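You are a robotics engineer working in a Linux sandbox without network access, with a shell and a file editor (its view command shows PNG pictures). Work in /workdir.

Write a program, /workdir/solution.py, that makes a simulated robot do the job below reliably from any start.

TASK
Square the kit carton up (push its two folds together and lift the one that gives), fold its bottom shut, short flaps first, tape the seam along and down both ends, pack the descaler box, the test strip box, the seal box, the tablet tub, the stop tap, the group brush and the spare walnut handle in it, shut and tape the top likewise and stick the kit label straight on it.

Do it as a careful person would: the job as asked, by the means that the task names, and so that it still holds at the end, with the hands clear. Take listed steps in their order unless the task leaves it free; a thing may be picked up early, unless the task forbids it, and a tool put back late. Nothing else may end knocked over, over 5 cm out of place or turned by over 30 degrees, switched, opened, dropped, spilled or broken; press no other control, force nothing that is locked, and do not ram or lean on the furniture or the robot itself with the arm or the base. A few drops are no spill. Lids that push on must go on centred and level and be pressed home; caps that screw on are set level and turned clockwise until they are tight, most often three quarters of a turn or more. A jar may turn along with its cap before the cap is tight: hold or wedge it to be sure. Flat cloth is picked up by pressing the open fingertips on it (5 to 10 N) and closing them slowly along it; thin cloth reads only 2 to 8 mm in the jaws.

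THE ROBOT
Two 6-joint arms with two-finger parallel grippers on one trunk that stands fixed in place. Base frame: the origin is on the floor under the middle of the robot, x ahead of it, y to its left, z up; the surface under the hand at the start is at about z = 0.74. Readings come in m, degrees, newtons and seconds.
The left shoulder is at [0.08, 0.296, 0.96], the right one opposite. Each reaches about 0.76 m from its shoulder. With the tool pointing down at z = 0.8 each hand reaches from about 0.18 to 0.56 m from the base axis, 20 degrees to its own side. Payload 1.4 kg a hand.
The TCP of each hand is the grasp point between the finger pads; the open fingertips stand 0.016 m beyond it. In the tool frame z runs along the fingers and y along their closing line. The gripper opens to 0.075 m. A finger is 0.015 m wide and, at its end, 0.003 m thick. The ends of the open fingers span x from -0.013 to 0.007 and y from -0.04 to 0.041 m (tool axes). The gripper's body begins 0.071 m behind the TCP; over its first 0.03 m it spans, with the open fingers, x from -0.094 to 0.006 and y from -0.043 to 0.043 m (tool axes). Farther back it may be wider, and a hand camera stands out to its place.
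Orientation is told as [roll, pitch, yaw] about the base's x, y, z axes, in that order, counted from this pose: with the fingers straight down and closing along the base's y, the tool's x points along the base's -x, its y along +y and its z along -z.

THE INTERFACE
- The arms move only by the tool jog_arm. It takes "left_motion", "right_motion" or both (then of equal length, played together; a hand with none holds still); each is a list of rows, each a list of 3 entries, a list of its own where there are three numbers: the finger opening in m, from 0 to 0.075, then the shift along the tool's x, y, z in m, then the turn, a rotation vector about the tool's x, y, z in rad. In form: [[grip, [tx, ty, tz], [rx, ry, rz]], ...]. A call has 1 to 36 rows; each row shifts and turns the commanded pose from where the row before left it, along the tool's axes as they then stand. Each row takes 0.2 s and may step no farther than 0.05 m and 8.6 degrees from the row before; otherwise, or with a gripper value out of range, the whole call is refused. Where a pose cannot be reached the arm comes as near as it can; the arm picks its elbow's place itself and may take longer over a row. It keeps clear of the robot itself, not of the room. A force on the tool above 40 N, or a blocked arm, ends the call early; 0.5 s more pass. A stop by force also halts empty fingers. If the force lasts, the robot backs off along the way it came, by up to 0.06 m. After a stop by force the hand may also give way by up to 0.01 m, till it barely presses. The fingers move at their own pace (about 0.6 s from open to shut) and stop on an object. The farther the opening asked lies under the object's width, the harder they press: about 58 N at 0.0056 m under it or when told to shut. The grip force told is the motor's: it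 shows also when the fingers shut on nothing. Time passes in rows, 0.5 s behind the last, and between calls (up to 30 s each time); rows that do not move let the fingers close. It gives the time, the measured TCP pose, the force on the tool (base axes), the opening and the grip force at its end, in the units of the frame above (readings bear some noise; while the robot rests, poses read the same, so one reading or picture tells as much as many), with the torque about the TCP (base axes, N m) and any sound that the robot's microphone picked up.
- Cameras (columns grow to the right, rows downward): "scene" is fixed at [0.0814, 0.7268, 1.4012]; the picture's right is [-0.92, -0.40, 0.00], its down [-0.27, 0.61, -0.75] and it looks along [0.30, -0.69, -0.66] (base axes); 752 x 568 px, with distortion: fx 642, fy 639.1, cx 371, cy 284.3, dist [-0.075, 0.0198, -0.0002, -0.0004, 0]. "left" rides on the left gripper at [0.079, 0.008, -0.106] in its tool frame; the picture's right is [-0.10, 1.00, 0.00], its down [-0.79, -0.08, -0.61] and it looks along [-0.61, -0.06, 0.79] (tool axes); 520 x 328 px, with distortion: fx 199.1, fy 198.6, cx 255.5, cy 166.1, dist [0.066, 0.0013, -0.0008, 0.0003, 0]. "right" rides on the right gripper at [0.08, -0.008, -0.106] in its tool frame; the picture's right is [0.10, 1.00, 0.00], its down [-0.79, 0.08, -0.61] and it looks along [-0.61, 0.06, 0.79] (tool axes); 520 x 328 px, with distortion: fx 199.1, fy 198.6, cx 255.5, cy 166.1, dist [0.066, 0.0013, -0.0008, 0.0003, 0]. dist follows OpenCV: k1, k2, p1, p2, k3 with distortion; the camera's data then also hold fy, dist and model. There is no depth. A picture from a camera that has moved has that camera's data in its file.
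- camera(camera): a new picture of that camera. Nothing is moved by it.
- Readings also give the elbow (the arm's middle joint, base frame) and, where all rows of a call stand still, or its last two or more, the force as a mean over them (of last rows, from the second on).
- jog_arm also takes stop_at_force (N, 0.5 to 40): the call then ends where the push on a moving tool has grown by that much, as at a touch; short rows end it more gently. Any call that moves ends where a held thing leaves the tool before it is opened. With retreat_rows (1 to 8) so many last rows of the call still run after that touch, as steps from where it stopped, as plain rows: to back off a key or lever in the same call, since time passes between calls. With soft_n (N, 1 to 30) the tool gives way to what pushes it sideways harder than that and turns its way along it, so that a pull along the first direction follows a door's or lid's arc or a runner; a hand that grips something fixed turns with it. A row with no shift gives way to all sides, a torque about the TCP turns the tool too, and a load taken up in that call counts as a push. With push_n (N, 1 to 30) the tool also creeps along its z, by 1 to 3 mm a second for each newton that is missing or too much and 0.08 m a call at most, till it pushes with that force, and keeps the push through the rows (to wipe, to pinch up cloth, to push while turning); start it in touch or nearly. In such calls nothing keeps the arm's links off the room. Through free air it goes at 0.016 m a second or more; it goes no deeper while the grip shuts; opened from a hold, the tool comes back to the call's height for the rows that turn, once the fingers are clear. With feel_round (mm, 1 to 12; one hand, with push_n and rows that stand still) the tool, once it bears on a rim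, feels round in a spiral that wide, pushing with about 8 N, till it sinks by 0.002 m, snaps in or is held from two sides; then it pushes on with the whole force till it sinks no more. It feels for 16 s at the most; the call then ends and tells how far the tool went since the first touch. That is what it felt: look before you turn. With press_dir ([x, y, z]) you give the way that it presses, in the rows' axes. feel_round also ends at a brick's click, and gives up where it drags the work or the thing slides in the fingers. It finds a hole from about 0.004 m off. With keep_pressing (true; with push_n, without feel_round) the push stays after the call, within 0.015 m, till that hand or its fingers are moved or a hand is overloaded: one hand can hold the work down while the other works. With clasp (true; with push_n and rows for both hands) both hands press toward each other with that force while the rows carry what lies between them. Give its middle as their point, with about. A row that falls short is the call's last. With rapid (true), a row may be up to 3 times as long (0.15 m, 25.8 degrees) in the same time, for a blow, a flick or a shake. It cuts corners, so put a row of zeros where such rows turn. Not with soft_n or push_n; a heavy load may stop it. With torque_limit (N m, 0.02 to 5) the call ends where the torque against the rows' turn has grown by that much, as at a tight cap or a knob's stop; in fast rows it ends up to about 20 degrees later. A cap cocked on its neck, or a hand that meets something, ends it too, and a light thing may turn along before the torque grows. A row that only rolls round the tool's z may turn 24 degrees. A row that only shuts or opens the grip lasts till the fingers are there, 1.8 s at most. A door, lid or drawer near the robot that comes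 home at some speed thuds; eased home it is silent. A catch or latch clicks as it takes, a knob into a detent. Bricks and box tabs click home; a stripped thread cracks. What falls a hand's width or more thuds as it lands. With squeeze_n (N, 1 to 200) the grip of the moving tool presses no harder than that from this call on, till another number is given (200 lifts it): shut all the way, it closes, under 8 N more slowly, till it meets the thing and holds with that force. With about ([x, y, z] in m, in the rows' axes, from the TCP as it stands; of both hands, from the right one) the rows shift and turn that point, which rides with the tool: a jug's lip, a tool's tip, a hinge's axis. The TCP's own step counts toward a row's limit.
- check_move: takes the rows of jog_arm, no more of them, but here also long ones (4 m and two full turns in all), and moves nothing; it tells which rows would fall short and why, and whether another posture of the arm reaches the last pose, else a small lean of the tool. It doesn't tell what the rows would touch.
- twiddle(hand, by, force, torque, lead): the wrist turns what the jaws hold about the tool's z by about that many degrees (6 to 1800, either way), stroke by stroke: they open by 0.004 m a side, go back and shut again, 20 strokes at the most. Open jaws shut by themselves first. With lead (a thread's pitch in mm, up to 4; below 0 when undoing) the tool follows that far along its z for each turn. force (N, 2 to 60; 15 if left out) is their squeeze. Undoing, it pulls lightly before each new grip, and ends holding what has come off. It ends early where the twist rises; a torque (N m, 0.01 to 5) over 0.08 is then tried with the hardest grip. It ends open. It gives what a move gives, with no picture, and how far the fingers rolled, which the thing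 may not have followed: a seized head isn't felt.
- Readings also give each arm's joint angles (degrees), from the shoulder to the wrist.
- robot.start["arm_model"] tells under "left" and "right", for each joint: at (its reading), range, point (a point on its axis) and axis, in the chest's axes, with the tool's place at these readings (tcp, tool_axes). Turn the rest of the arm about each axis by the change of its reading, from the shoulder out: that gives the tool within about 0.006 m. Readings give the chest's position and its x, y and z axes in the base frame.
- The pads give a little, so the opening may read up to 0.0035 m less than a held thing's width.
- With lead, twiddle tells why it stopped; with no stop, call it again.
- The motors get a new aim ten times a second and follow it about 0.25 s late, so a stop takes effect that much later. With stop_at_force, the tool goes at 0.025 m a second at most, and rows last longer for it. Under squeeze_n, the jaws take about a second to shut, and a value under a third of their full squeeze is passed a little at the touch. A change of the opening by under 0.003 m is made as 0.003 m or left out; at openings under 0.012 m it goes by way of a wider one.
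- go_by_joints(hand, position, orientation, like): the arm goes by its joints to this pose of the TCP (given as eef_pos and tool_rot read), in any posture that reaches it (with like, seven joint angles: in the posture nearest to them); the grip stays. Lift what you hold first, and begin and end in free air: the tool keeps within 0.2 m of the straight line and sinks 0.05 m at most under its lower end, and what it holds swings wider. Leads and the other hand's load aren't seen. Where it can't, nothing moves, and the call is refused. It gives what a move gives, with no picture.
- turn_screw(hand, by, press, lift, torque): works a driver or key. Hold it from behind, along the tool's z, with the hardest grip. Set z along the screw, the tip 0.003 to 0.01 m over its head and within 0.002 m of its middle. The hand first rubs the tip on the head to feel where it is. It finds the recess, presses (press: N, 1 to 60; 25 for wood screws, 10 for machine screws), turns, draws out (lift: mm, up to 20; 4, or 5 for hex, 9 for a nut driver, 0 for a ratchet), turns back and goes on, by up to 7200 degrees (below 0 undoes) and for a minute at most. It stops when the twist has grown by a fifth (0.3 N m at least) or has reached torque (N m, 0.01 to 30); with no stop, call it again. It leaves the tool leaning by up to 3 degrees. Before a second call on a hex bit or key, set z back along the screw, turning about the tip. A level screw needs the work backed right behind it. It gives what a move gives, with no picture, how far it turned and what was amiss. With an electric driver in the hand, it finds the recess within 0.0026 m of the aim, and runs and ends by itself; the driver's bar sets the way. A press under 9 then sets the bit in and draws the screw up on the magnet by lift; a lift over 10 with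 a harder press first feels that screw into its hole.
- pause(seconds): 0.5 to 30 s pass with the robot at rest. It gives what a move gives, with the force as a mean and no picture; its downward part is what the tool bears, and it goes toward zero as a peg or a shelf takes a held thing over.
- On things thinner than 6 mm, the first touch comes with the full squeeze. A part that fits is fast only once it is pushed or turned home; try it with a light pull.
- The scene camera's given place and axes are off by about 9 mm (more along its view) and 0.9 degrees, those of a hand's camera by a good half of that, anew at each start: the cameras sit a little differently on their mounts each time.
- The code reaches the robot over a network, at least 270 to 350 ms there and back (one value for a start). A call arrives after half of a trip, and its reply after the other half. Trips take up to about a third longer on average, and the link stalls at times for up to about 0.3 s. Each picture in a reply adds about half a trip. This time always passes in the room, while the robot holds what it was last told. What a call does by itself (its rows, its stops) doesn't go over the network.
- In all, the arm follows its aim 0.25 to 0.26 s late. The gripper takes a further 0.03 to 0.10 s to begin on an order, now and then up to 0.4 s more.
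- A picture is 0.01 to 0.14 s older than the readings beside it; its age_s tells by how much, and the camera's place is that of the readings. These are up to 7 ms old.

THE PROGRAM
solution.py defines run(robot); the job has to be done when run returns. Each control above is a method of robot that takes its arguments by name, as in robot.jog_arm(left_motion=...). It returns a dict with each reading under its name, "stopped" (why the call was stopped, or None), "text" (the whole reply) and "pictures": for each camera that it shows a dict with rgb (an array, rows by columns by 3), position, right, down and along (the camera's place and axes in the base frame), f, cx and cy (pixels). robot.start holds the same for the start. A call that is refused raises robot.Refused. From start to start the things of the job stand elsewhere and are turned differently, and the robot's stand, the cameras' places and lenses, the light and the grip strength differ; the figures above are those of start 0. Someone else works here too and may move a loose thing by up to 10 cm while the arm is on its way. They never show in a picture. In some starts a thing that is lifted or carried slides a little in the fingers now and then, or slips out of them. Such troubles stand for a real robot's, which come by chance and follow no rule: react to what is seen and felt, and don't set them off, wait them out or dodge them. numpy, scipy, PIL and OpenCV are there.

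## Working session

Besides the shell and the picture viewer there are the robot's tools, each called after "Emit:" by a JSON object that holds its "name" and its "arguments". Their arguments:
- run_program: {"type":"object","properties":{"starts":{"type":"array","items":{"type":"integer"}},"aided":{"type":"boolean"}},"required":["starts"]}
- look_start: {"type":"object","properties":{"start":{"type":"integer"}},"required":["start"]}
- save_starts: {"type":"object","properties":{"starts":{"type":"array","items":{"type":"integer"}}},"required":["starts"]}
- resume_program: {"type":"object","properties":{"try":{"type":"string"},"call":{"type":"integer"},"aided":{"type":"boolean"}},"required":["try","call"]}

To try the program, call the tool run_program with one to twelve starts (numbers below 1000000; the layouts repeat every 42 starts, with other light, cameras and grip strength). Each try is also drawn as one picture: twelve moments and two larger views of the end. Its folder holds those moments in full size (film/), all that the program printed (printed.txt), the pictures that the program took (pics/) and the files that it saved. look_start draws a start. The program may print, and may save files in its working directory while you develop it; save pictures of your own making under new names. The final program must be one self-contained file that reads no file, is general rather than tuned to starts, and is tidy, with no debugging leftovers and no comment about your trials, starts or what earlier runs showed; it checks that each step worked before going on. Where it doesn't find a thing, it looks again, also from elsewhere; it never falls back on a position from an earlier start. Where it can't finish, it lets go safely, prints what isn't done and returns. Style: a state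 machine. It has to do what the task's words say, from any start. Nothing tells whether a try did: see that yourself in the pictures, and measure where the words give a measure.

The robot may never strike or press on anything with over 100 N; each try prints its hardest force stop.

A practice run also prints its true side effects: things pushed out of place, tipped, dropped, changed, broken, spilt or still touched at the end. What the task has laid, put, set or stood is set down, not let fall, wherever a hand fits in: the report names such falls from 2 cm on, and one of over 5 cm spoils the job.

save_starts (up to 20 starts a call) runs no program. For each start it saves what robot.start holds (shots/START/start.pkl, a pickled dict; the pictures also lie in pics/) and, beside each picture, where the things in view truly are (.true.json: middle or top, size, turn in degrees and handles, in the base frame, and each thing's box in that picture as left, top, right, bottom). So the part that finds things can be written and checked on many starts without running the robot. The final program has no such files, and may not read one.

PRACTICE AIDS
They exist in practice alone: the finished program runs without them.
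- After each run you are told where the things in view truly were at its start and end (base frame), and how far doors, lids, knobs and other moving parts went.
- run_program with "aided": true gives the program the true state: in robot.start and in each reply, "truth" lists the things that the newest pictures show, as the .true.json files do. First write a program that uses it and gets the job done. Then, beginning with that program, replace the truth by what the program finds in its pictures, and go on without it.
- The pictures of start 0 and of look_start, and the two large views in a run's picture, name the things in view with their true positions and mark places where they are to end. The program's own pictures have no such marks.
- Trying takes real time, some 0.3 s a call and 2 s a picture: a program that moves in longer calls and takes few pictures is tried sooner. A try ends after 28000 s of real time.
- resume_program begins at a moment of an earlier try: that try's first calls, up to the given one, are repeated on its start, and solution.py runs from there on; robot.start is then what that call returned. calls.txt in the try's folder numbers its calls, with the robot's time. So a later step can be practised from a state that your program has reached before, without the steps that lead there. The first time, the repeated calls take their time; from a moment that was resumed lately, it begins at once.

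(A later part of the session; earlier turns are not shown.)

```bash
cd /workdir && cat src/motion.py src/carry.py
```

```text
# ---------------------------------------------------------------- moving the arms

class Hand:
    """What is known of one hand: where it is meant to be and what it was last told."""

    def __init__(self, name, start):
        self.name = name
        self.drawn, self.arm = Arm(name), TrueArm(name)
        self.holds, self.held, self.load = None, NO_BALLS, (0.0, np.zeros(3))
        self.grip = min(OPEN, float(start[name + "_finger_gap"]))
        self.read(start)
        self.restart()

    def read(self, reply):
        rot = Rot.from_euler("xyz", reply[self.name + "_tool_rot"], degrees=True).as_matrix() @ DOWN
        self.reading = Pose(vec(*reply[self.name + "_eef_pos"]), rot)
        self.q = self.drawn.inverse(self.reading)
        if self.q is None:
            self.q = np.delete(vec(*reply[self.name + "_joint angles"]), 2)
        self.gap = reply[self.name + "_finger_gap"]

    def restart(self):
        """Takes up from where the hand has come to rest."""
        self.command, self.wanted = self.reading, self.q
        self.bias, self.drift, self.torque = np.zeros((3, 6))
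        self.aim = self.pose

    @property
    def pose(self):
        return self.arm.forward(self.q - GIVE * self.torque)

    def ask(self, pose):
        """The command that makes the soft joints come to rest at this pose, with its wrench and their friction."""
        q = self.arm.solve(pose)
        weight, middle = self.load
        self.torque = self.arm.jacobian(q) @ pose.pushing(weight * Z, pose.p + pose.R @ middle).wrench
        q = q + GIVE * self.torque
        self.drift = np.clip(self.drift + (q - self.wanted) / 0.3, -1, 1)
        self.aim, self.wanted = replace(pose, grip=None), q
        q = q + self.torque / STIFFNESS + FRICTION * self.drift + self.bias
        return self.drawn.forward(np.clip(q, LOW + 0.5, HIGH - 0.5)).opened(pose.grip)

    def rows(self, commands):
        rows = []
        for to in commands:
            p, R = self.command.p, self.command.R
            self.grip = self.grip if to.grip is None else float(to.grip)
            rows.append([self.grip, (R.T @ (to.p - p)).tolist(), rotvec(R.T @ to.R).tolist()])
            self.command = to
        return rows

    def correct(self, gain, most):
        """Asks the joints for more where they have fallen behind, up to a force of about `most`."""
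        bias = self.bias + gain * (self.wanted - self.q)
        levers = norm(self.arm.jacobian(self.q)[:, :3]) + 0.03
        self.bias = bias / max(1.0, (np.abs(bias) * STIFFNESS / levers).max() / most)

    def balls(self, q=None):
        return arm_balls(self.arm, self.q if q is None else q, hand_balls(max(self.grip, self.gap), self.held))


class Rig:
    """The two arms, moved along paths of true poses."""

    def __init__(self, robot):
        self.robot = robot
        self.reply = robot.start
        self.hands = {name: Hand(name, robot.start) for name in HANDS}
        self.left, self.right = self.hands.values()
        self.heard = ""

    def obstacles(self, without=()):
        return []

    def take(self, reply):
        self.reply = reply
        self.heard += " " + str(reply.get("heard") or "")
        for hand in self.hands.values():
            hand.read(reply)
        return reply

    def other(self, hand):
        return self.hands[OTHER[hand.name]]

    def send(self, commands, carrying, options):
        """Sends the commands of one or both hands in as many rows and calls as they take.
        Unless something is carried, a thing that leaves the fingers does not end the move."""
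        while len(next(iter(commands.values()))):
            steps = {hand: [] for hand in commands}
            for together in zip(*commands.values()):
                legs = [(steps[hand][-1] if steps[hand] else hand.command, to) for hand, to in zip(commands, together)]
                count = max(len(line(*leg, 0.049, 8.5)) for leg in legs)
                for hand, leg in zip(commands, legs):
                    steps[hand] += line(*leg, count=count)
            motion = {hand.name + "_motion": hand.rows(steps[hand][:36]) for hand in commands}
            reply = self.take(self.robot.jog_arm(**motion, **options))
            stopped, done = reply["stopped"], 36
            if stopped and (carrying or "left the tool" not in stopped):
                for hand in commands:
                    hand.restart()
                raise Trouble(f"the move was stopped: {stopped}")
            if stopped:
                done = int(re.search(r"row (\d+)", stopped).group(1))
            for hand in commands:
                if stopped or f"{hand.name} hand out of reach" in reply["text"]:
                    hand.command = hand.reading
            commands = {hand: steps[hand][done:] for hand in commands}

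    def play(self, paths, carrying=False, **options):
        """Runs a path for one or both hands; the shorter one waits at its end."""
        n = max(map(len, paths.values()))
        self.send({hand: [hand.ask(pose) for pose in list(path) + [path[-1]] * (n - len(path))]
                   for hand, path in paths.items()}, carrying, options)

    def move(self, hand, *poses, step=0.03, turn_step=7.0, **options):
        """Straight lines through these poses."""
        corners = (hand.aim,) + poses
        self.play({hand: sum((line(a, b, step, turn_step) for a, b in zip(corners, poses)), [])}, **options)

    def both(self, poses, count=None, **options):
        """A straight line for each hand, at the same time."""
        count = count or max(len(line(hand.aim, pose)) for hand, pose in poses.items())
        self.play({hand: line(hand.aim, pose, count=count) for hand, pose in poses.items()}, **options)

    def track(self, paths, chunk=2, most=12.0, within=1.0, **options):
        """Follows the paths in short calls, and after each makes up for what has held the hands back.
        At the end it goes on with that for a while, till they are so near to their aim."""
        count = max(map(len, paths.values()))
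        for k in range(0, count + 4 * chunk, chunk):
            if k >= count and all(norm(hand.pose.p - hand.aim.p) < within for hand in paths):
                return
            self.play({hand: path[k:k + chunk] or path[-1:] for hand, path in paths.items()}, **options)
            for hand in paths:
                hand.correct(0.7, most)

    def settle(self, *hands, within=0.0015, **options):
        """Brings hands that hang free closer to their aim."""
        for _ in range(3):
            off = [hand for hand in hands if norm(hand.pose.p - hand.aim.p) > within and hand.arm.reach(hand.aim) > 1]
            if not off:
                return
            for hand in off:
                hand.correct(0.8, 4.0)
            self.play({hand: [hand.aim] for hand in off}, **options)

    def set_grip(self, hand, gap, **options):
        self.play({hand: [hand.aim.opened(gap)]}, **options)

    def room(self, hand, q, without=()):
        """The free room round an arm at these joint angles."""
        return clearance(*hand.balls(q), STAND + self.obstacles(without), self.other(hand).balls())

    def ease(self, paths, without=(), gap=0.0, floor=-1.0, touch=0.0):
        """The least margin that these poses of one or both hands leave, to obstacles and, at 2.5 mm a degree,
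        to the joints' limits. Once it is under `floor`, it isn't worked out further. Obstacles count as `touch` smaller."""
        least, angles = 0.04, {}
        for hand, poses in paths.items():
            least = min([least] + [hand.arm.reach(pose) / 400 for pose in poses])
            if least < max(floor, -0.1):
                return least
            angles[hand] = np.array([hand.arm.inverse(pose) for pose in poses])
        obstacles, balls = [(middle, axes, half - touch) for middle, axes, half in self.obstacles(without)], None
        for hand, q in angles.items():
            own = arm_balls(hand.arm, q, hand_balls(gap, hand.held))
            least, balls = min(least, clearance(*own, STAND + obstacles, balls, low=True, sunk=touch).min()), own
        return least

    def easiest(self, choices, paths_of, cost=lambda choice: 0.0, **options):
        """The choice whose poses leave the most margin, less its cost; and that margin."""
        best, worth, margin = None, -1.0, -1.0
        for choice in sorted(choices, key=cost):
            if 0.04 - cost(choice) <= worth:
                break
            ease = self.ease(paths_of(choice), floor=worth + cost(choice), **options)
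            if ease - cost(choice) > worth:
                best, worth, margin = choice, ease - cost(choice), ease
        return best, margin

    def swing(self, hand, pose, without=(), **options):
        """Takes a hand to this pose through free air."""
        qa, qb = hand.arm.solve(hand.aim), hand.arm.solve(pose)
        corners = find_way(qa, qb, lambda q: self.room(hand, q, without))
        if corners is None:
            raise Trouble(f"no free way for the {hand.name} arm")
        path = []
        for a, b in zip(corners, corners[1:]):
            for n in range(1, 200):
                p, R = hand.arm.chain(np.linspace(a, b, n + 1))[:2]
                turns = np.degrees(norm(rotvec(R[1:] @ R[:-1].transpose(0, 2, 1))))
                if norm(np.diff(p, axis=0)).max() < 0.04 and turns.max() < 8:
                    break
            path += [Pose(*at) for at in zip(p[1:], R[1:])]
            path.append(path[-1])
        hand.bias = np.zeros(6)
        self.play({hand: path[:-2] + [pose]}, **options)

    def pause(self, seconds):
        self.take(self.robot.pause(seconds=seconds))


# ---------------------------------------------------------------- carrying things

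LEANS = (0, -15, 15, -28, 28, -36, 36, -43, 42, -50)


def hovering(pose, share=1.0):
    return pose.ahead(-0.04 * share) + 0.035 * share * Z


@dataclass(frozen=True, eq=False)
class Grasp:
    """The tool's pose in a thing's axes, the opening to come with, and how far the shutting jaws turn the thing."""
    pose: Pose
    gap: float
    twist: float = 0.0

    def at(self, at, yaw):
        return Pose(at + turn(Z, yaw) @ self.pose.p, turn(Z, yaw) @ self.pose.R)


def grasp_of(thing, spin, lean=0.0, tilt=0.0, twist=0.0, slide=0.0):
    """Unspun, the camera is toward the thing's x. A lean points the fingers toward the camera's side, a tilt sideways."""
    R = turn(Z, spin) @ turn(Y, -lean) @ turn(X, tilt) @ tool_axes(-Z, X)
    gap = min((thing.width + 0.02 * abs(sin(twist))) / cos(twist) + 0.022, OPEN)
    lowest = 0.003 + max(0.007 * sin(-lean), 0.013 * sin(lean)) + gap / 2 * abs(sin(tilt))
    return Grasp(Pose(vec(thing.hold[0] + slide, 0, max(thing.hold[1], lowest) - FINGERTIP * R[2, 2]), R), gap, twist)


def spins(thing):
    return range(0, 360, 30 if len(thing.yaws) == 1 else 180)


def outline(thing, at, yaw):
    """Points all over the patch of table that a thing covers."""
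    xs, ys = (np.linspace(-size / 2, size / 2, int(size / 0.015) + 2) for size in thing.size[:2])
    return at + (grid(xs, ys, -TABLE).reshape(-1, 3) + thing.offset) @ turn(Z, yaw).T


def balls_of(thing, grasp):
    """Balls that cover a held thing, in the tool's axes."""
    balls = thing.balls
    if balls is None:
        radius = max(thing.size[2] / 2, 0.016)
        xs, ys = (np.linspace(-1, 1, int(size / 0.04) + 1) * max(size / 2 - 0.6 * radius, 0) * (size > 0.04) for size in thing.size[:2])
        balls = np.array([[x, y, thing.size[2] / 2, radius] for x in xs for y in ys])
    return np.c_[(balls[:, :3] - grasp.pose.p) @ grasp.pose.R, balls[:, 3]]


class Carrier(Watcher):
    """The robot as it picks things up and sets them down."""

    def grasp_ease(self, hand, thing, grasp, at, yaw):
        pose = grasp.at(at, yaw)
        return self.ease({hand: [pose, hovering(pose)]}, [thing], grasp.gap, floor=0.0, touch=0.008)

    def grasps(self, hand, thing, at, yaw, tilts=(0,), leans=LEANS, slides=(0,), most=8):
        """Ways in which a hand can take a thing at this place, the plainest first."""
        twist = np.interp(thing.width, (0.013, 0.03, 0.05), (45, 33, 12)) * (len(thing.yaws) > 1)
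        ways = product(spins(thing), leans, tilts, sorted({0, -twist, twist}), {slide * (thing.size[0] > 0.09) for slide in slides})
        rated = []
        for way in sorted(ways, key=lambda way: abs(way[1]) + 2 * abs(way[2]) + 30 * (way[3] != 0) + 500 * abs(way[4])):
            grasp = grasp_of(thing, *way)
            rated.append((min(self.grasp_ease(hand, thing, grasp, at, yaw + grasp.twist), 0.008), grasp))
            if sum(ease == 0.008 for ease, _ in rated) == most:
                break
        return [grasp for ease, grasp in sorted(rated, key=lambda pair: -pair[0])[:most] if ease > 0]

    def free_places(self, thing, xs, ys, yaws, keep_out):
        """Places on the table where a thing would lie clear of all others."""
        others = [other.block() for other in self.standing_about([thing])]
        for yaw in yaws:
            middles = grid(xs, ys).reshape(-1, 3)
            points = middles[:, None] + outline(thing, np.zeros(3), yaw)
            gap = np.min([distance_to(points, obstacle) - 0.022 for obstacle in others]
                         + [distance_to(points, obstacle) for obstacle in keep_out + STAND], (0, 2))
            yield from ((at, yaw) for at in middles[(gap > 0) & self.on_the_table(points, 0.012).all(-1)])

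    def take_up(self, hand, thing, grasp):
        """Picks a thing up; returns False if it turns out to lie elsewhere or the grip fails."""
        at, yaw = thing.at, thing.yaw
        above = lambda share=1.0: hovering(grasp.at(thing.at, thing.yaw + grasp.twist), share).opened(grasp.gap)
        self.make_way(hand)
        self.swing(hand, above())
        self.pause(0.5)
        if not thing.confirm(self.picture(hand)):
            self.look_for(hand, thing)
            thing.yaw = yaw + wrap(thing.yaw - yaw, thing.yaws.stop) * (len(thing.yaws) > 1)
            if norm(thing.at - at) > 0.012 or abs(thing.yaw - yaw) > 12:
                return False
            self.swing(hand, above())
        pose = above(0.0).opened(None)
        self.move(hand, above(0.6))
        self.settle(hand)
        self.move(hand, pose, step=0.012)
        gripped = lambda: thing.fills(hand.gap)
        if norm(hand.pose.p - pose.p) < 0.008:
            self.set_grip(hand, 0.0, squeeze_n=thing.squeeze)
        if gripped():
            hand.load = thing.weight, (vec(*(thing.offset + np.zeros(3))[:2], thing.size[2] / 2) - grasp.pose.p) @ grasp.pose.R
            self.move(hand, pose, pose + 0.012 * Z, step=0.004)
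        if not gripped():
            self.move(hand, pose, step=0.006)
            self.let_go(hand, grasp.gap)
            self.move(hand, hovering(pose))
            self.look_for(hand, thing)
            thing.misses += norm(thing.at - at) < 0.02
            return False
        hand.holds, hand.held, hand.taken_from = (thing, grasp), balls_of(thing, grasp), (thing.at, thing.yaw + grasp.twist)
        thing.at = None
        self.move(hand, hovering(pose, 0.6), step=0.012, carrying=True)
        return True

    def let_go(self, hand, gap):
        hand.holds, hand.held, hand.load = None, NO_BALLS, (0.0, np.zeros(3))
        self.play({hand: [hand.aim.slack(), hand.aim.slack().opened(gap)]})

    def set_down(self, hand, at, yaw):
        thing, grasp = hand.holds
        pose = grasp.at(at, yaw)
        self.swing(hand, hovering(pose, 0.6), carrying=True)
        self.settle(hand, within=0.003, carrying=True)
        self.move(hand, pose + 0.01 * Z, step=0.012, carrying=True)
        self.move(hand, pose, step=0.004)
        self.let_go(hand, min(thing.width + 0.016, OPEN))
        thing.at, thing.yaw = at, yaw
        self.move(hand, hovering(pose), step=0.02)

    def carry(self, hand, thing, places, ways, suits=lambda at, yaw: True):
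        """Takes a thing, by one of the grasps that ways() gives, to the first of these places that the hand
        gets it to and that suits. Returns False if there is none."""
        for _ in range(5):
            grasps = ways()
            grasps = grasps[thing.misses % max(len(grasps), 1):]
            needs = [min(0.008, self.grasp_ease(hand, thing, grasp, thing.at, thing.yaw + grasp.twist) - 0.001) for grasp in grasps]
            plans = ((grasp, at, yaw) for at, yaw in places for grasp, need in zip(grasps, needs)
                     if self.grasp_ease(hand, thing, grasp, at, yaw) > need)
            plan = next((plan for plan in plans if suits(*plan[1:])), None)
            if plan is None:
                return False
            if self.take_up(hand, thing, plan[0]):
                self.set_down(hand, *plan[1:])
                thing.misses = 0
                return True
        raise Trouble(f"the {thing.name} could not be picked up")

    def at_hand(self, thing, at, yaw, leans=(0, -15, 15, -28)):
        """Whether the left hand can take a thing from this place without leaning much."""
        return any(self.grasp_ease(self.left, thing, grasp_of(thing, spin, lean), at, yaw) > 0.012
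                   for lean in leans for spin in spins(thing))

    def move_one(self, things, keep_out, *leans):
        """Takes one of these items to a handy place on the left, outside of these zones, or failing that to any
        place that the left hand gets to. The right hand passes on what the left one cannot take."""
        xs, ys, yaws = np.arange(0.2, 0.72, 0.015), np.arange(-0.1, 0.58, 0.015), range(-180, 180, 30)
        shoulder, things = self.left.arm.base, sorted(things, key=lambda thing: -thing.at[1])
        tiers = (((0,), (0,), leans), ((0,), (0,), [LEANS]), ((0, -10, 10), (0, -0.03, 0.03), [LEANS]), ((-18, 18, -28, 28), (0, -0.03, 0.03), [LEANS]))
        for (tilts, slides, handy), thing in product(tiers, things):
            hand = next((hand for hand in self.hands.values() if self.grasps(hand, thing, thing.at, thing.yaw, tilts, LEANS, slides, 1)), None)
            if hand is None:
                continue
            places = list(self.free_places(thing, xs, ys, yaws, keep_out if hand is self.left else [self.carton.block()]))
            if hand is self.left:
                places.sort(key=lambda place: max(norm((place[0] - shoulder)[:2]), 0.42) - 0.5 * place[0][1] + 0.3 * place[0][0])
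            else:
                places = sorted((place for place in places if place[0][1] > thing.at[1] + 0.04),
                                key=lambda place: norm(place[0] - vec(0.4, 0.1, TABLE)))[:600]
            if self.carry(hand, thing, places, lambda: self.grasps(hand, thing, thing.at, thing.yaw, tilts, LEANS, slides),
                          lambda at, yaw: self.at_hand(thing, at, yaw, *handy)):
                return
        raise Trouble("no way to move the " + things[0].name)

    def put_aside(self, keep_out):
        """Takes away the items that lie in these zones or out of the left hand's reach."""
        for _ in range(3 * len(self.items)):
            amiss = [thing for thing in self.standing_about() if thing in self.items and
                     (min(distance_to(outline(thing, thing.at, thing.yaw), zone).min() for zone in keep_out) < -0.006
                      or not (norm((thing.at - self.left.arm.base)[:2]) < 0.5 or self.at_hand(thing, thing.at, thing.yaw, LEANS)))]
            if not amiss:
                return
            self.move_one(amiss, keep_out)
        raise Trouble("the table could not be cleared")
```

```bash
cd /workdir && cat src/fold.py
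```

```text
# ---------------------------------------------------------------- squaring, turning and folding the carton

ASIDE = 0.047


def flap_axes(inward, edge, lean_in, lean_along):
    """The tool across a flap, fingers down; they lean to point inward and along its edge."""
    return turn(np.cross(inward, Z), lean_in) @ turn(np.cross(edge, Z), lean_along) @ tool_axes(-Z, -edge)


def on_flap(carton, inward, fold, radius, outside=0.0):
    """The point on an upper flap's middle line at this radius from its hinge, and the way it moves in folding."""
    short = abs(inward @ carton.along) > 0.7
    hinge = carton.middle + (SHORT_HINGE if short else LONG_HINGE) * Z - ((LENGTH if short else WIDTH) + BOARD) / 2 * inward
    way = cos(fold) * inward - sin(fold) * Z
    return hinge + radius * (cos(fold) * Z + sin(fold) * inward) - outside * way, way


def press_pose(hand, point):
    """Shut fingers that stand on a point. The farther and higher it is, the more they lean."""
    reach = point - hand.arm.base
    out = heading(bearing(reach))
    return tip_at(point, tool_axes(-Z + np.interp(norm(reach[:2]) + 0.6 * reach[2], (0.36, 0.52), (0.2, 0.6)) * out, -out))


def fork_pose(carton, skew, depth, aside=0.0):
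    """The open right hand with the fold that lifts on its lower finger, `depth` from the tip."""
    u, pitch = carton.along, 68
    slope = lambda degrees: cos(degrees) * u + sin(degrees) * Z
    touch = (carton.at + LENGTH / 2 * u + BOARD * Z - aside * carton.across + WIDTH * slope(skew)
             + BOARD * slope(skew - 90) - depth * slope(max(skew, pitch)))
    fingers = np.interp(skew, (60, 125), (0, 0.4)) * carton.across - slope(pitch)
    return tip_at(touch + OPEN / 2 * slope(pitch + 90), tool_axes(fingers, -carton.across)), touch


def pin_pose(carton, outside, height):
    """The left hand's shut fingers at the near edge, where the lower flap stands out from under the upper one."""
    u, w = carton.along, carton.across
    return tip_at(carton.at - 0.03 * u - (LONG_HINGE + FLAP + outside) * w + height * Z, tool_axes(-Z + 0.47 * w + 0.27 * u, -u))


def stop_pose(carton, away=0.0, height=0.001):
    """The left hand's shut fingers against the fold that stays down."""
    u = carton.along
    return tip_at(carton.at - (LENGTH / 2 + away) * u + height * Z, tool_axes(-cos(33) * Z + sin(33) * u, -carton.across))


def clasp_pose(hand, point, u, pitch, away=0.0):
    """Shut fingers on a short wall; the point is the middle between both hands."""
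    s = hand.arm.side
    lean = turn(-u, pitch) @ np.cross(Z, u)
    return tip_at(point - s * (LENGTH / 2 + BOARD / 2 + away) * u, tool_axes(cos(74) * lean + sin(74) * s * u, s * u))


def short_pinch(hand, carton, raised=0.0):
    """The fingers on both sides of the upright short flap on this hand's side."""
    edge = heading(carton.yaw + carton.skew)
    inward = hand.arm.side * np.cross(edge, Z)
    point = carton.middle + (SHORT_HINGE + FLAP - 0.02 + raised) * Z - hand.arm.side * (LENGTH + BOARD) / 2 * carton.along
    return Pose(point, flap_axes(inward, edge, 0, 20))


def short_push(hand, carton, fold, force=0.0):
    """The end of the outer finger's pad on a short flap. As the hand sinks, it keeps near the near long flap,
    which then fits in under the camera's arm."""
    inward = hand.arm.side * carton.along
    touch, way = on_flap(carton, inward, fold, 0.06, BOARD / 2)
    touch = touch + 0.002 * inward - np.interp(fold, (0, 45), (0.02, ASIDE)) * carton.across
    R = flap_axes(inward, carton.across, np.interp(fold, (0, 60, 90, 130), (15, 22, 22, 12)), np.interp(fold, (60, 110), (12, 0)))
    gap = np.interp(fold, (70, 105), (0.045, 0.016))
    return tip_at(touch + gap / 2 * np.sign(R[:, 1] @ inward) * R[:, 1], R).opened(gap).pushing(force * way, touch)


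def astride(hand, carton, depth, gap, clear=0.0):
    """Open fingers astride a short wall: the outer one so far clear of it, the inner one on its folded flap."""
    inward = hand.arm.side * carton.along
    middle = on_flap(carton, inward, 0, -depth)[0] + ((gap - BOARD) / 2 - clear) * inward - ASIDE * carton.across
    return tip_at(middle, flap_axes(inward, carton.across, 0, np.interp(depth, (-0.05, 0.0), (15, 0)))).opened(gap)


def long_pinch(carton, side, fold, depth=0.03, lead=0.0):
    """The left hand's fingers on both sides of the near (side 1) or far (side -1) long flap."""
    inward = side * carton.across
    return tip_at(on_flap(carton, inward, fold, FLAP - depth)[0], flap_axes(inward, carton.along, -fold - lead, 25))


def long_push(hand, carton, fold, force=0.0):
    """Shut fingers on a long flap: the left ones on the far flap, the right ones on the near flap."""
    s, u = hand.arm.side, carton.along
    inward = -s * carton.across
    touch, way = on_flap(carton, inward, fold, np.interp(fold, (30, 90), (0.07, 0.064)), BOARD / 2)
    fingers = -Z + 0.4 * inward + 0.9 * u if s > 0 else -Z + 0.7 * inward - 0.4 * u
    return tip_at(touch - s * np.interp(fold, (35, 55, 85), (0.015, 0.025, 0.04)) * u, tool_axes(fingers, -X)).pushing(force * way)


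def steps(first, last, size):
    """Even steps from the first value (left out) to the last."""
    return np.linspace(first, last, int(np.ceil(abs(last - first) / size)) + 1)[1:]


class Folder(Carrier):
    """The robot as it works on the carton."""

    def each(self, pose_of):
        return {hand: pose_of(hand) for hand in self.hands.values()}

    def swing_both(self, poses):
        for hand, pose in poses.items():
            self.swing(hand, pose)

    def slide(self, goal):
        """Presses on the flat or shut carton with both hands and slides it to a new place."""
        start = self.carton
        if start.skew > 45:
            height, ys = start.block()[2][2], (-0.065, -0.04, 0.04, 0.065) if start.standing else (-0.03, 0.03)
            spots = [(vec(-x, y, height), vec(x, -y, height)) for x in (0.095, 0.07) for y in ys]
        else:
            spots = [(vec(a, y, 0.009), vec(a + 0.24, y, 0.01)) for a in (-0.09, -0.03, 0.02) for y in (0.0, -0.08, 0.04)]

        def paths(spot, shares):
            cartons = [start.towards(goal, share) for share in shares]
            return {hand: [press_pose(hand, carton.at + turn(Z, carton.yaw) @ point) for carton in cartons]
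                    for hand, point in zip(self.hands.values(), spot)}
        spot, _ = self.easiest(spots, lambda spot: paths(spot, (0, 0.5, 1)), without=["carton"])
        count = int(max(norm(goal.at - start.at) / 0.012, abs(goal.yaw - start.yaw) / 4)) + 2
        way = paths(spot, np.linspace(0, 1, count))
        self.swing_both(self.each(lambda hand: (way[hand][0] + 0.035 * Z).opened(0.0)))
        self.settle(self.left, self.right, within=0.003)
        force = (-8.0 if start.shut else -3.5) * Z
        self.both(self.each(lambda hand: way[hand][0].pushing(force)), 6)
        self.track(self.each(lambda hand: [pose.pushing(force) for pose in way[hand]]), chunk=5, most=0.8 * norm(force), within=0.004)
        self.both(self.each(lambda hand: way[hand][-1] + 0.04 * Z), 4)
        self.carton = goal

    def pin_down(self, outside, height):
        """Lowers the left fingertips at the flat carton's near edge and then presses; returns their height."""
        pose = pin_pose(self.carton, outside, height)
        self.move(self.left, pose, step=0.003)
        self.both({self.left: pose.pushing(0.5 * self.carton.across - 7 * Z)}, 4)
        return self.left.pose.tip[2] - TABLE

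    def pin(self):
        """Feels for the strip of the lower sheet that stands out and presses on it; returns its felt height."""
        carton, left = self.carton, self.left
        table = self.pin_down(0.016, 0.001)
        inside, clear = 0.009, 0.0058
        for _ in range(4):
            self.move(left, left.aim.slack(), pin_pose(carton, 0.016, table + 0.02))
            hover = table + clear
            for outside in np.linspace(0.014, -inside, 4):
                self.move(left, pin_pose(carton, outside, hover), step=0.004)
                hover += 0.7 * (TABLE + table + clear - left.pose.tip[2])
            height = self.pin_down(-inside, table + 0.0025)
            if height > table + 0.0055:
                clear -= 0.001
            elif height < table + 0.0008:
                inside, clear = inside + 0.004, clear + 0.0005
            else:
                return height
        return None

    def break_open(self):
        """Holds the lower sheet down by its edge and pushes the right fold toward the left one, so that it rises.
        Returns whether the hold lasted."""
        carton, left, right = self.carton, self.left, self.right

        def push(skew, share=1.0):
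            pose, touch = fork_pose(carton, skew, np.interp(skew, (10, 60), (0.007, 0.018)), 0.04)
            along, up = np.interp(skew, (2, 25, 60), (3.5, 4, 3.8)), np.interp(skew, (2, 25, 60), (1, 0.6, -0.3))
            return pose.pushing(share * (up * Z - along * (carton.along + 0.45 * carton.across)), touch)
        ready = push(2).slack() + 0.015 * carton.along
        self.swing_both({left: pin_pose(carton, 0.016, 0.04).opened(0.0), right: (ready + 0.05 * Z).opened(OPEN)})
        self.settle(left, right, within=0.002)
        self.both({left: pin_pose(carton, 0.016, 0.012), right: ready.pushing(-0.5 * Z)}, 5)
        strip = self.pin()
        holding = lambda: strip is not None and left.pose.tip[2] > TABLE + strip - 0.0013
        if holding():
            self.move(right, push(2), step=0.008)
            self.play({right: [push(skew) for skew in steps(2, 35, 3)]})
        held = holding()
        if held:
            self.play({right: [push(skew) for skew in steps(35, 60, 3)]})
            self.play({right: [push(skew, np.interp(skew, (15, 60), (0.1, 0.8))) for skew in steps(60, 10, 5)]})
        elif strip is not None:
            self.play({right: [push(skew, 0) for skew in steps(35, 5, 5)]})
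        self.move(right, right.aim.slack() + 0.03 * carton.along + 0.01 * Z, right.aim.slack() + 0.03 * carton.along + 0.06 * Z)
        self.move(left, left.pose + 0.003 * Z, pin_pose(carton, 0.005, 0.06), step=0.015)
        return held

    def push_square(self):
        """Pushes the two folds together, and the short walls on past upright, so that they stay square."""
        carton, left, right = self.carton, self.left, self.right
        u, first = carton.along, carton.skew
        along = lambda skew: np.interp(skew, (15, 45, 60, 90, 110, 135), (8, 6.5, 5.5, 3.5, 2, 1))
        down = lambda skew: np.interp(skew, (15, 45, 60, 90, 100, 120, 135), (0, 1.5, 2, 4, 6, 5, 4))
        stop = lambda force: stop_pose(carton).pushing(force * u - 2 * Z)

        def push(skew, along, down):
            pose, touch = fork_pose(carton, skew, np.interp(skew, (2, 10, 60, 90, 135), (0.008, 0.016, 0.022, 0.024, 0.034)))
            return pose.pushing(-along * u - down * Z, touch)

        def squeeze(skews, share=1.0):
            self.play({left: [stop(share * along(skew)) for skew in skews],
                       right: [push(skew, share * along(skew), share * down(skew)) for skew in skews]})
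        ready = push(first, 0, 0) + 0.025 * u
        self.swing_both({left: stop_pose(carton, 0.025, 0.05).opened(0.0), right: (ready + 0.05 * Z).opened(OPEN)})
        self.both({left: stop_pose(carton, 0.025), right: ready}, 5)
        for force in (2, along(first)):
            self.both({left: stop(force), right: push(first, force, 0)}, 6)
        midway = max(52.0, first + 5)
        squeeze(steps(first, midway, 2.5))
        if norm(left.pose.tip - right.pose.tip) > norm(left.aim.tip - right.aim.tip) + 0.024:
            squeeze(steps(midway, first, 5), 0.2)
            self.both({left: stop_pose(carton, 0.025, 0.05), right: ready + 0.02 * Z})
            return
        squeeze(steps(midway, max(100.0, midway + 3), 2.5))
        self.move(left, stop_pose(carton, 0.04, 0.04), stop_pose(carton, 0.1, 0.14))
        self.play({right: [push(skew, along(skew), down(skew)) for skew in steps(100, 136, 3)]})
        self.pause(2)
        self.play({right: [push(skew, 0, np.interp(skew, (95, 130), (-3, 2))) for skew in steps(136, 85, 5)]})
        self.move(right, right.aim.slack() + 0.05 * (u + Z))

    def roll_plan(self, carton, x):
        """For rolling the carton away from the robot by a quarter turn: the way of the point between the hands,
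        as (point, long axis, pitch), and the carton after it."""
        below = carton.middle[2] - TABLE
        ahead = WIDTH / 2 + BOARD if carton.standing else LONG_HINGE + (BOARD / 2 if carton.shut else FLAP)
        first = carton.middle - 0.035 * carton.across
        way = []
        for angle, lift in [(0, 0), (0, 0.005)] + [(a, 0.012) for a in range(5, 91, 5)] + [(90, 0.006), (90, 0), (90, -0.005)]:
            point = on_table(first + angle / 90 * (vec(x, 0, 0) - first), below * cos(angle) + (ahead + 0.035) * sin(angle) + lift)
            way.append((point, heading(carton.yaw + angle / 90 * (-90 - carton.yaw)), 37 + angle))
        if carton.standing:
            return way, Carton(on_table((x, 0)), -90.0, 90.0, shut=True)
        return way, Carton(on_table((x, 0)), -90.0, carton.skew, standing=True, shut=carton.shut)

    def roll(self):
        """Clasps the carton by its short walls, off their middle, and lets it turn between the fingertips."""
        places = [x for x in np.arange(0.32, 0.45, 0.01) if x > self.edges[0][0] + 0.11]
        poses = lambda x: self.each(lambda hand: [clasp_pose(hand, *at) for at in self.roll_plan(self.carton, x)[0][10::5]])
        x, _ = self.easiest(places, poses, without=["carton"])
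        way, after = self.roll_plan(self.carton, x)
        (first, u, pitch), (last, v, last_pitch) = way[0], way[-2]
        pressing = lambda hand, point, u, pitch: clasp_pose(hand, point, u, pitch).pushing(4 * hand.arm.side * u + 0.5 * Z)
        self.swing_both(self.each(lambda hand: clasp_pose(hand, first + 0.07 * Z, u, pitch + 15, 0.05).opened(0.0)))
        self.both(self.each(lambda hand: clasp_pose(hand, first, u, pitch, 0.025)))
        self.settle(self.left, self.right, within=0.003)
        self.both(self.each(lambda hand: pressing(hand, *way[0])), 8)
        self.play(self.each(lambda hand: [pressing(hand, *at) for at in way[1:]]))
        self.carton = after
        self.both(self.each(lambda hand: clasp_pose(hand, last, v, last_pitch, 0.04)), 6)
        self.both(self.each(lambda hand: clasp_pose(hand, last + 0.02 * Z, v, last_pitch - 45, 0.08)))

    def steer(self, goal):
        """Takes the open carton by both short flaps, squares it and slides it to a new place."""
        start = self.carton
        self.swing_both(self.each(lambda hand: short_pinch(hand, start, 0.06).opened(0.045)))
        self.settle(self.left, self.right, within=0.003)
        self.both(self.each(lambda hand: short_pinch(hand, start)), 4)
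        self.play(self.each(lambda hand: [hand.aim.opened(0.0)]), squeeze_n=30)
        gripped = all(hand.gap > 0.001 for hand in self.hands.values())
        if gripped:
            count = int(max(norm(goal.at - start.at) / 0.012, abs(goal.yaw - start.yaw) / 4)) + 3
            self.track(self.each(lambda hand: [short_pinch(hand, start.towards(goal, share)) for share in np.linspace(0, 1, count)]),
                       chunk=4, most=6.0, within=0.004)
            self.carton = goal
        self.play(self.each(lambda hand: [hand.aim.opened(0.045)]))
        self.both(self.each(lambda hand: short_pinch(hand, self.carton, 0.06)))
        if not gripped:
            raise Trouble("the short flaps were not gripped")

    def fold_short(self, farthest=135):
        """Folds both short flaps at once, and well past level, as they spring back."""
        carton = self.carton
        force = lambda fold: np.interp(fold, (0, 15, 90, 135), (1, 5.5, 5.5, 7.5))
        ready = lambda hand: short_push(hand, carton, 0) - 0.012 * hand.arm.side * carton.along
        self.swing_both(self.each(lambda hand: (ready(hand) + 0.055 * Z).opened(0.045)))
        self.settle(self.left, self.right, within=0.003)
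        self.both(self.each(ready), 4)
        self.play(self.each(lambda hand: [short_push(hand, carton, fold, force(fold)) for fold in (0, *steps(0, farthest, 5))]))
        self.play(self.each(lambda hand: [short_push(hand, carton, fold) for fold in steps(farthest, 60, 8)]))
        self.both(self.each(lambda hand: astride(hand, carton, -0.055, 0.06, 0.008)))
        self.carton = replace(carton, folds=(0.0, 70.0, 0.0, 70.0))

    def crease_short(self, farthest=152):
        """Squeezes each short flap against its wall so far that it springs back to level."""
        carton, depth = self.carton, 0.032
        self.swing_both(self.each(lambda hand: astride(hand, carton, -0.09, 0.06, 0.008) ))
        self.both(self.each(lambda hand: astride(hand, carton, -0.04, 0.06, 0.008)))
        self.settle(self.left, self.right, within=0.002)
        self.play(self.each(lambda hand: [astride(hand, carton, deep, 0.06, 0.008).pushing(np.interp(deep, (-0.02, 0), (0, -6)) * Z)
                                          for deep in steps(-0.04, depth, 0.008)]))
        self.note('down')
        self.track(self.each(lambda hand: [astride(hand, carton, depth, gap).pushing(-5 * Z) for gap in (0.05, 0.042, 0.034, 0.034)]),
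                   within=0.002, most=5.0, squeeze_n=200)
        self.note('half')
        hinge = carton.middle[2] + SHORT_HINGE
        gap = lambda hand: BOARD + (hinge - hand.pose.tip[2]) * np.tan(np.radians(180 - farthest))
        self.play(self.each(lambda hand: [astride(hand, carton, depth, gap(hand)).pushing(-5 * Z)] * 2))
        self.note('squeezed')
        self.play(self.each(lambda hand: [astride(hand, carton, depth, gap, 0.004) for gap in (0.036, 0.05)]
                            + [astride(hand, carton, deep, 0.06, 0.008) for deep in steps(depth, -0.09, 0.02)]))
        self.carton = replace(carton, folds=(carton.folds[0], 90.0, carton.folds[2], 90.0))

    def bend_long(self, side, farthest, goal=None):
        """Pinches a long flap and bends it over; with a goal, then slides the carton there by it."""
        carton, left = self.carton, self.left
        first = carton.folds[1 - side]
        self.make_way(left)
        self.swing(left, long_pinch(carton, side, first, -0.03).opened(0.04))
        self.settle(left, within=0.003)
        self.move(left, long_pinch(carton, side, first), step=0.015)
        self.set_grip(left, 0.0, squeeze_n=200)
        if left.gap < 0.001:
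            self.set_grip(left, 0.04)
            self.move(left, long_pinch(carton, side, first, -0.03))
            raise Trouble("a long flap was not gripped")
        self.play({left: [long_pinch(carton, side, fold, lead=min(fold, 5)).pushing(-5 * Z) for fold in (first, *steps(first, farthest, 5))]})
        rest = 0.55 * farthest
        self.play({left: [long_pinch(carton, side, fold).pushing(-2 * Z) for fold in steps(farthest, rest, 5)]})
        if goal is not None:
            count = int(max(norm(goal.at - carton.at) / 0.012, abs(goal.yaw - carton.yaw) / 4)) + 3
            self.track({left: [long_pinch(carton.towards(goal, share), side, rest) for share in np.linspace(0, 1, count)]}, within=0.004)
            carton = goal
        self.set_grip(left, 0.035)
        self.move(left, long_pinch(carton, side, rest, -0.035))
        folds = list(carton.folds)
        folds[1 - side] = rest
        self.carton = replace(carton, folds=tuple(folds))

    def press_long(self):
        """Pushes both long flaps down together."""
        carton = self.carton
        first = min(carton.folds[0], carton.folds[2]) - 5
        outward = lambda hand: hand.arm.side * carton.across
        self.swing_both(self.each(lambda hand: (long_push(hand, carton, first) + 0.03 * Z + 0.035 * outward(hand)).opened(0.0)))
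        self.settle(self.left, self.right, within=0.003)
        self.both(self.each(lambda hand: long_push(hand, carton, first) + 0.012 * outward(hand)))
        force = lambda fold: np.interp(fold - first, (5, 25, 70), (0, 4.5, 6))
        self.track(self.each(lambda hand: [long_push(hand, carton, fold, force(fold)) for fold in steps(first, 90, 4)]), most=6.0, within=0.006)
        self.note('pressed')
        self.play(self.each(lambda hand: [long_push(hand, carton, fold) for fold in (80, 70, 60, 50)]))
        self.both(self.each(lambda hand: hand.aim + 0.05 * Z + 0.06 * outward(hand)))
        self.carton = replace(carton, folds=(50.0, carton.folds[1], 50.0, carton.folds[3]))
```

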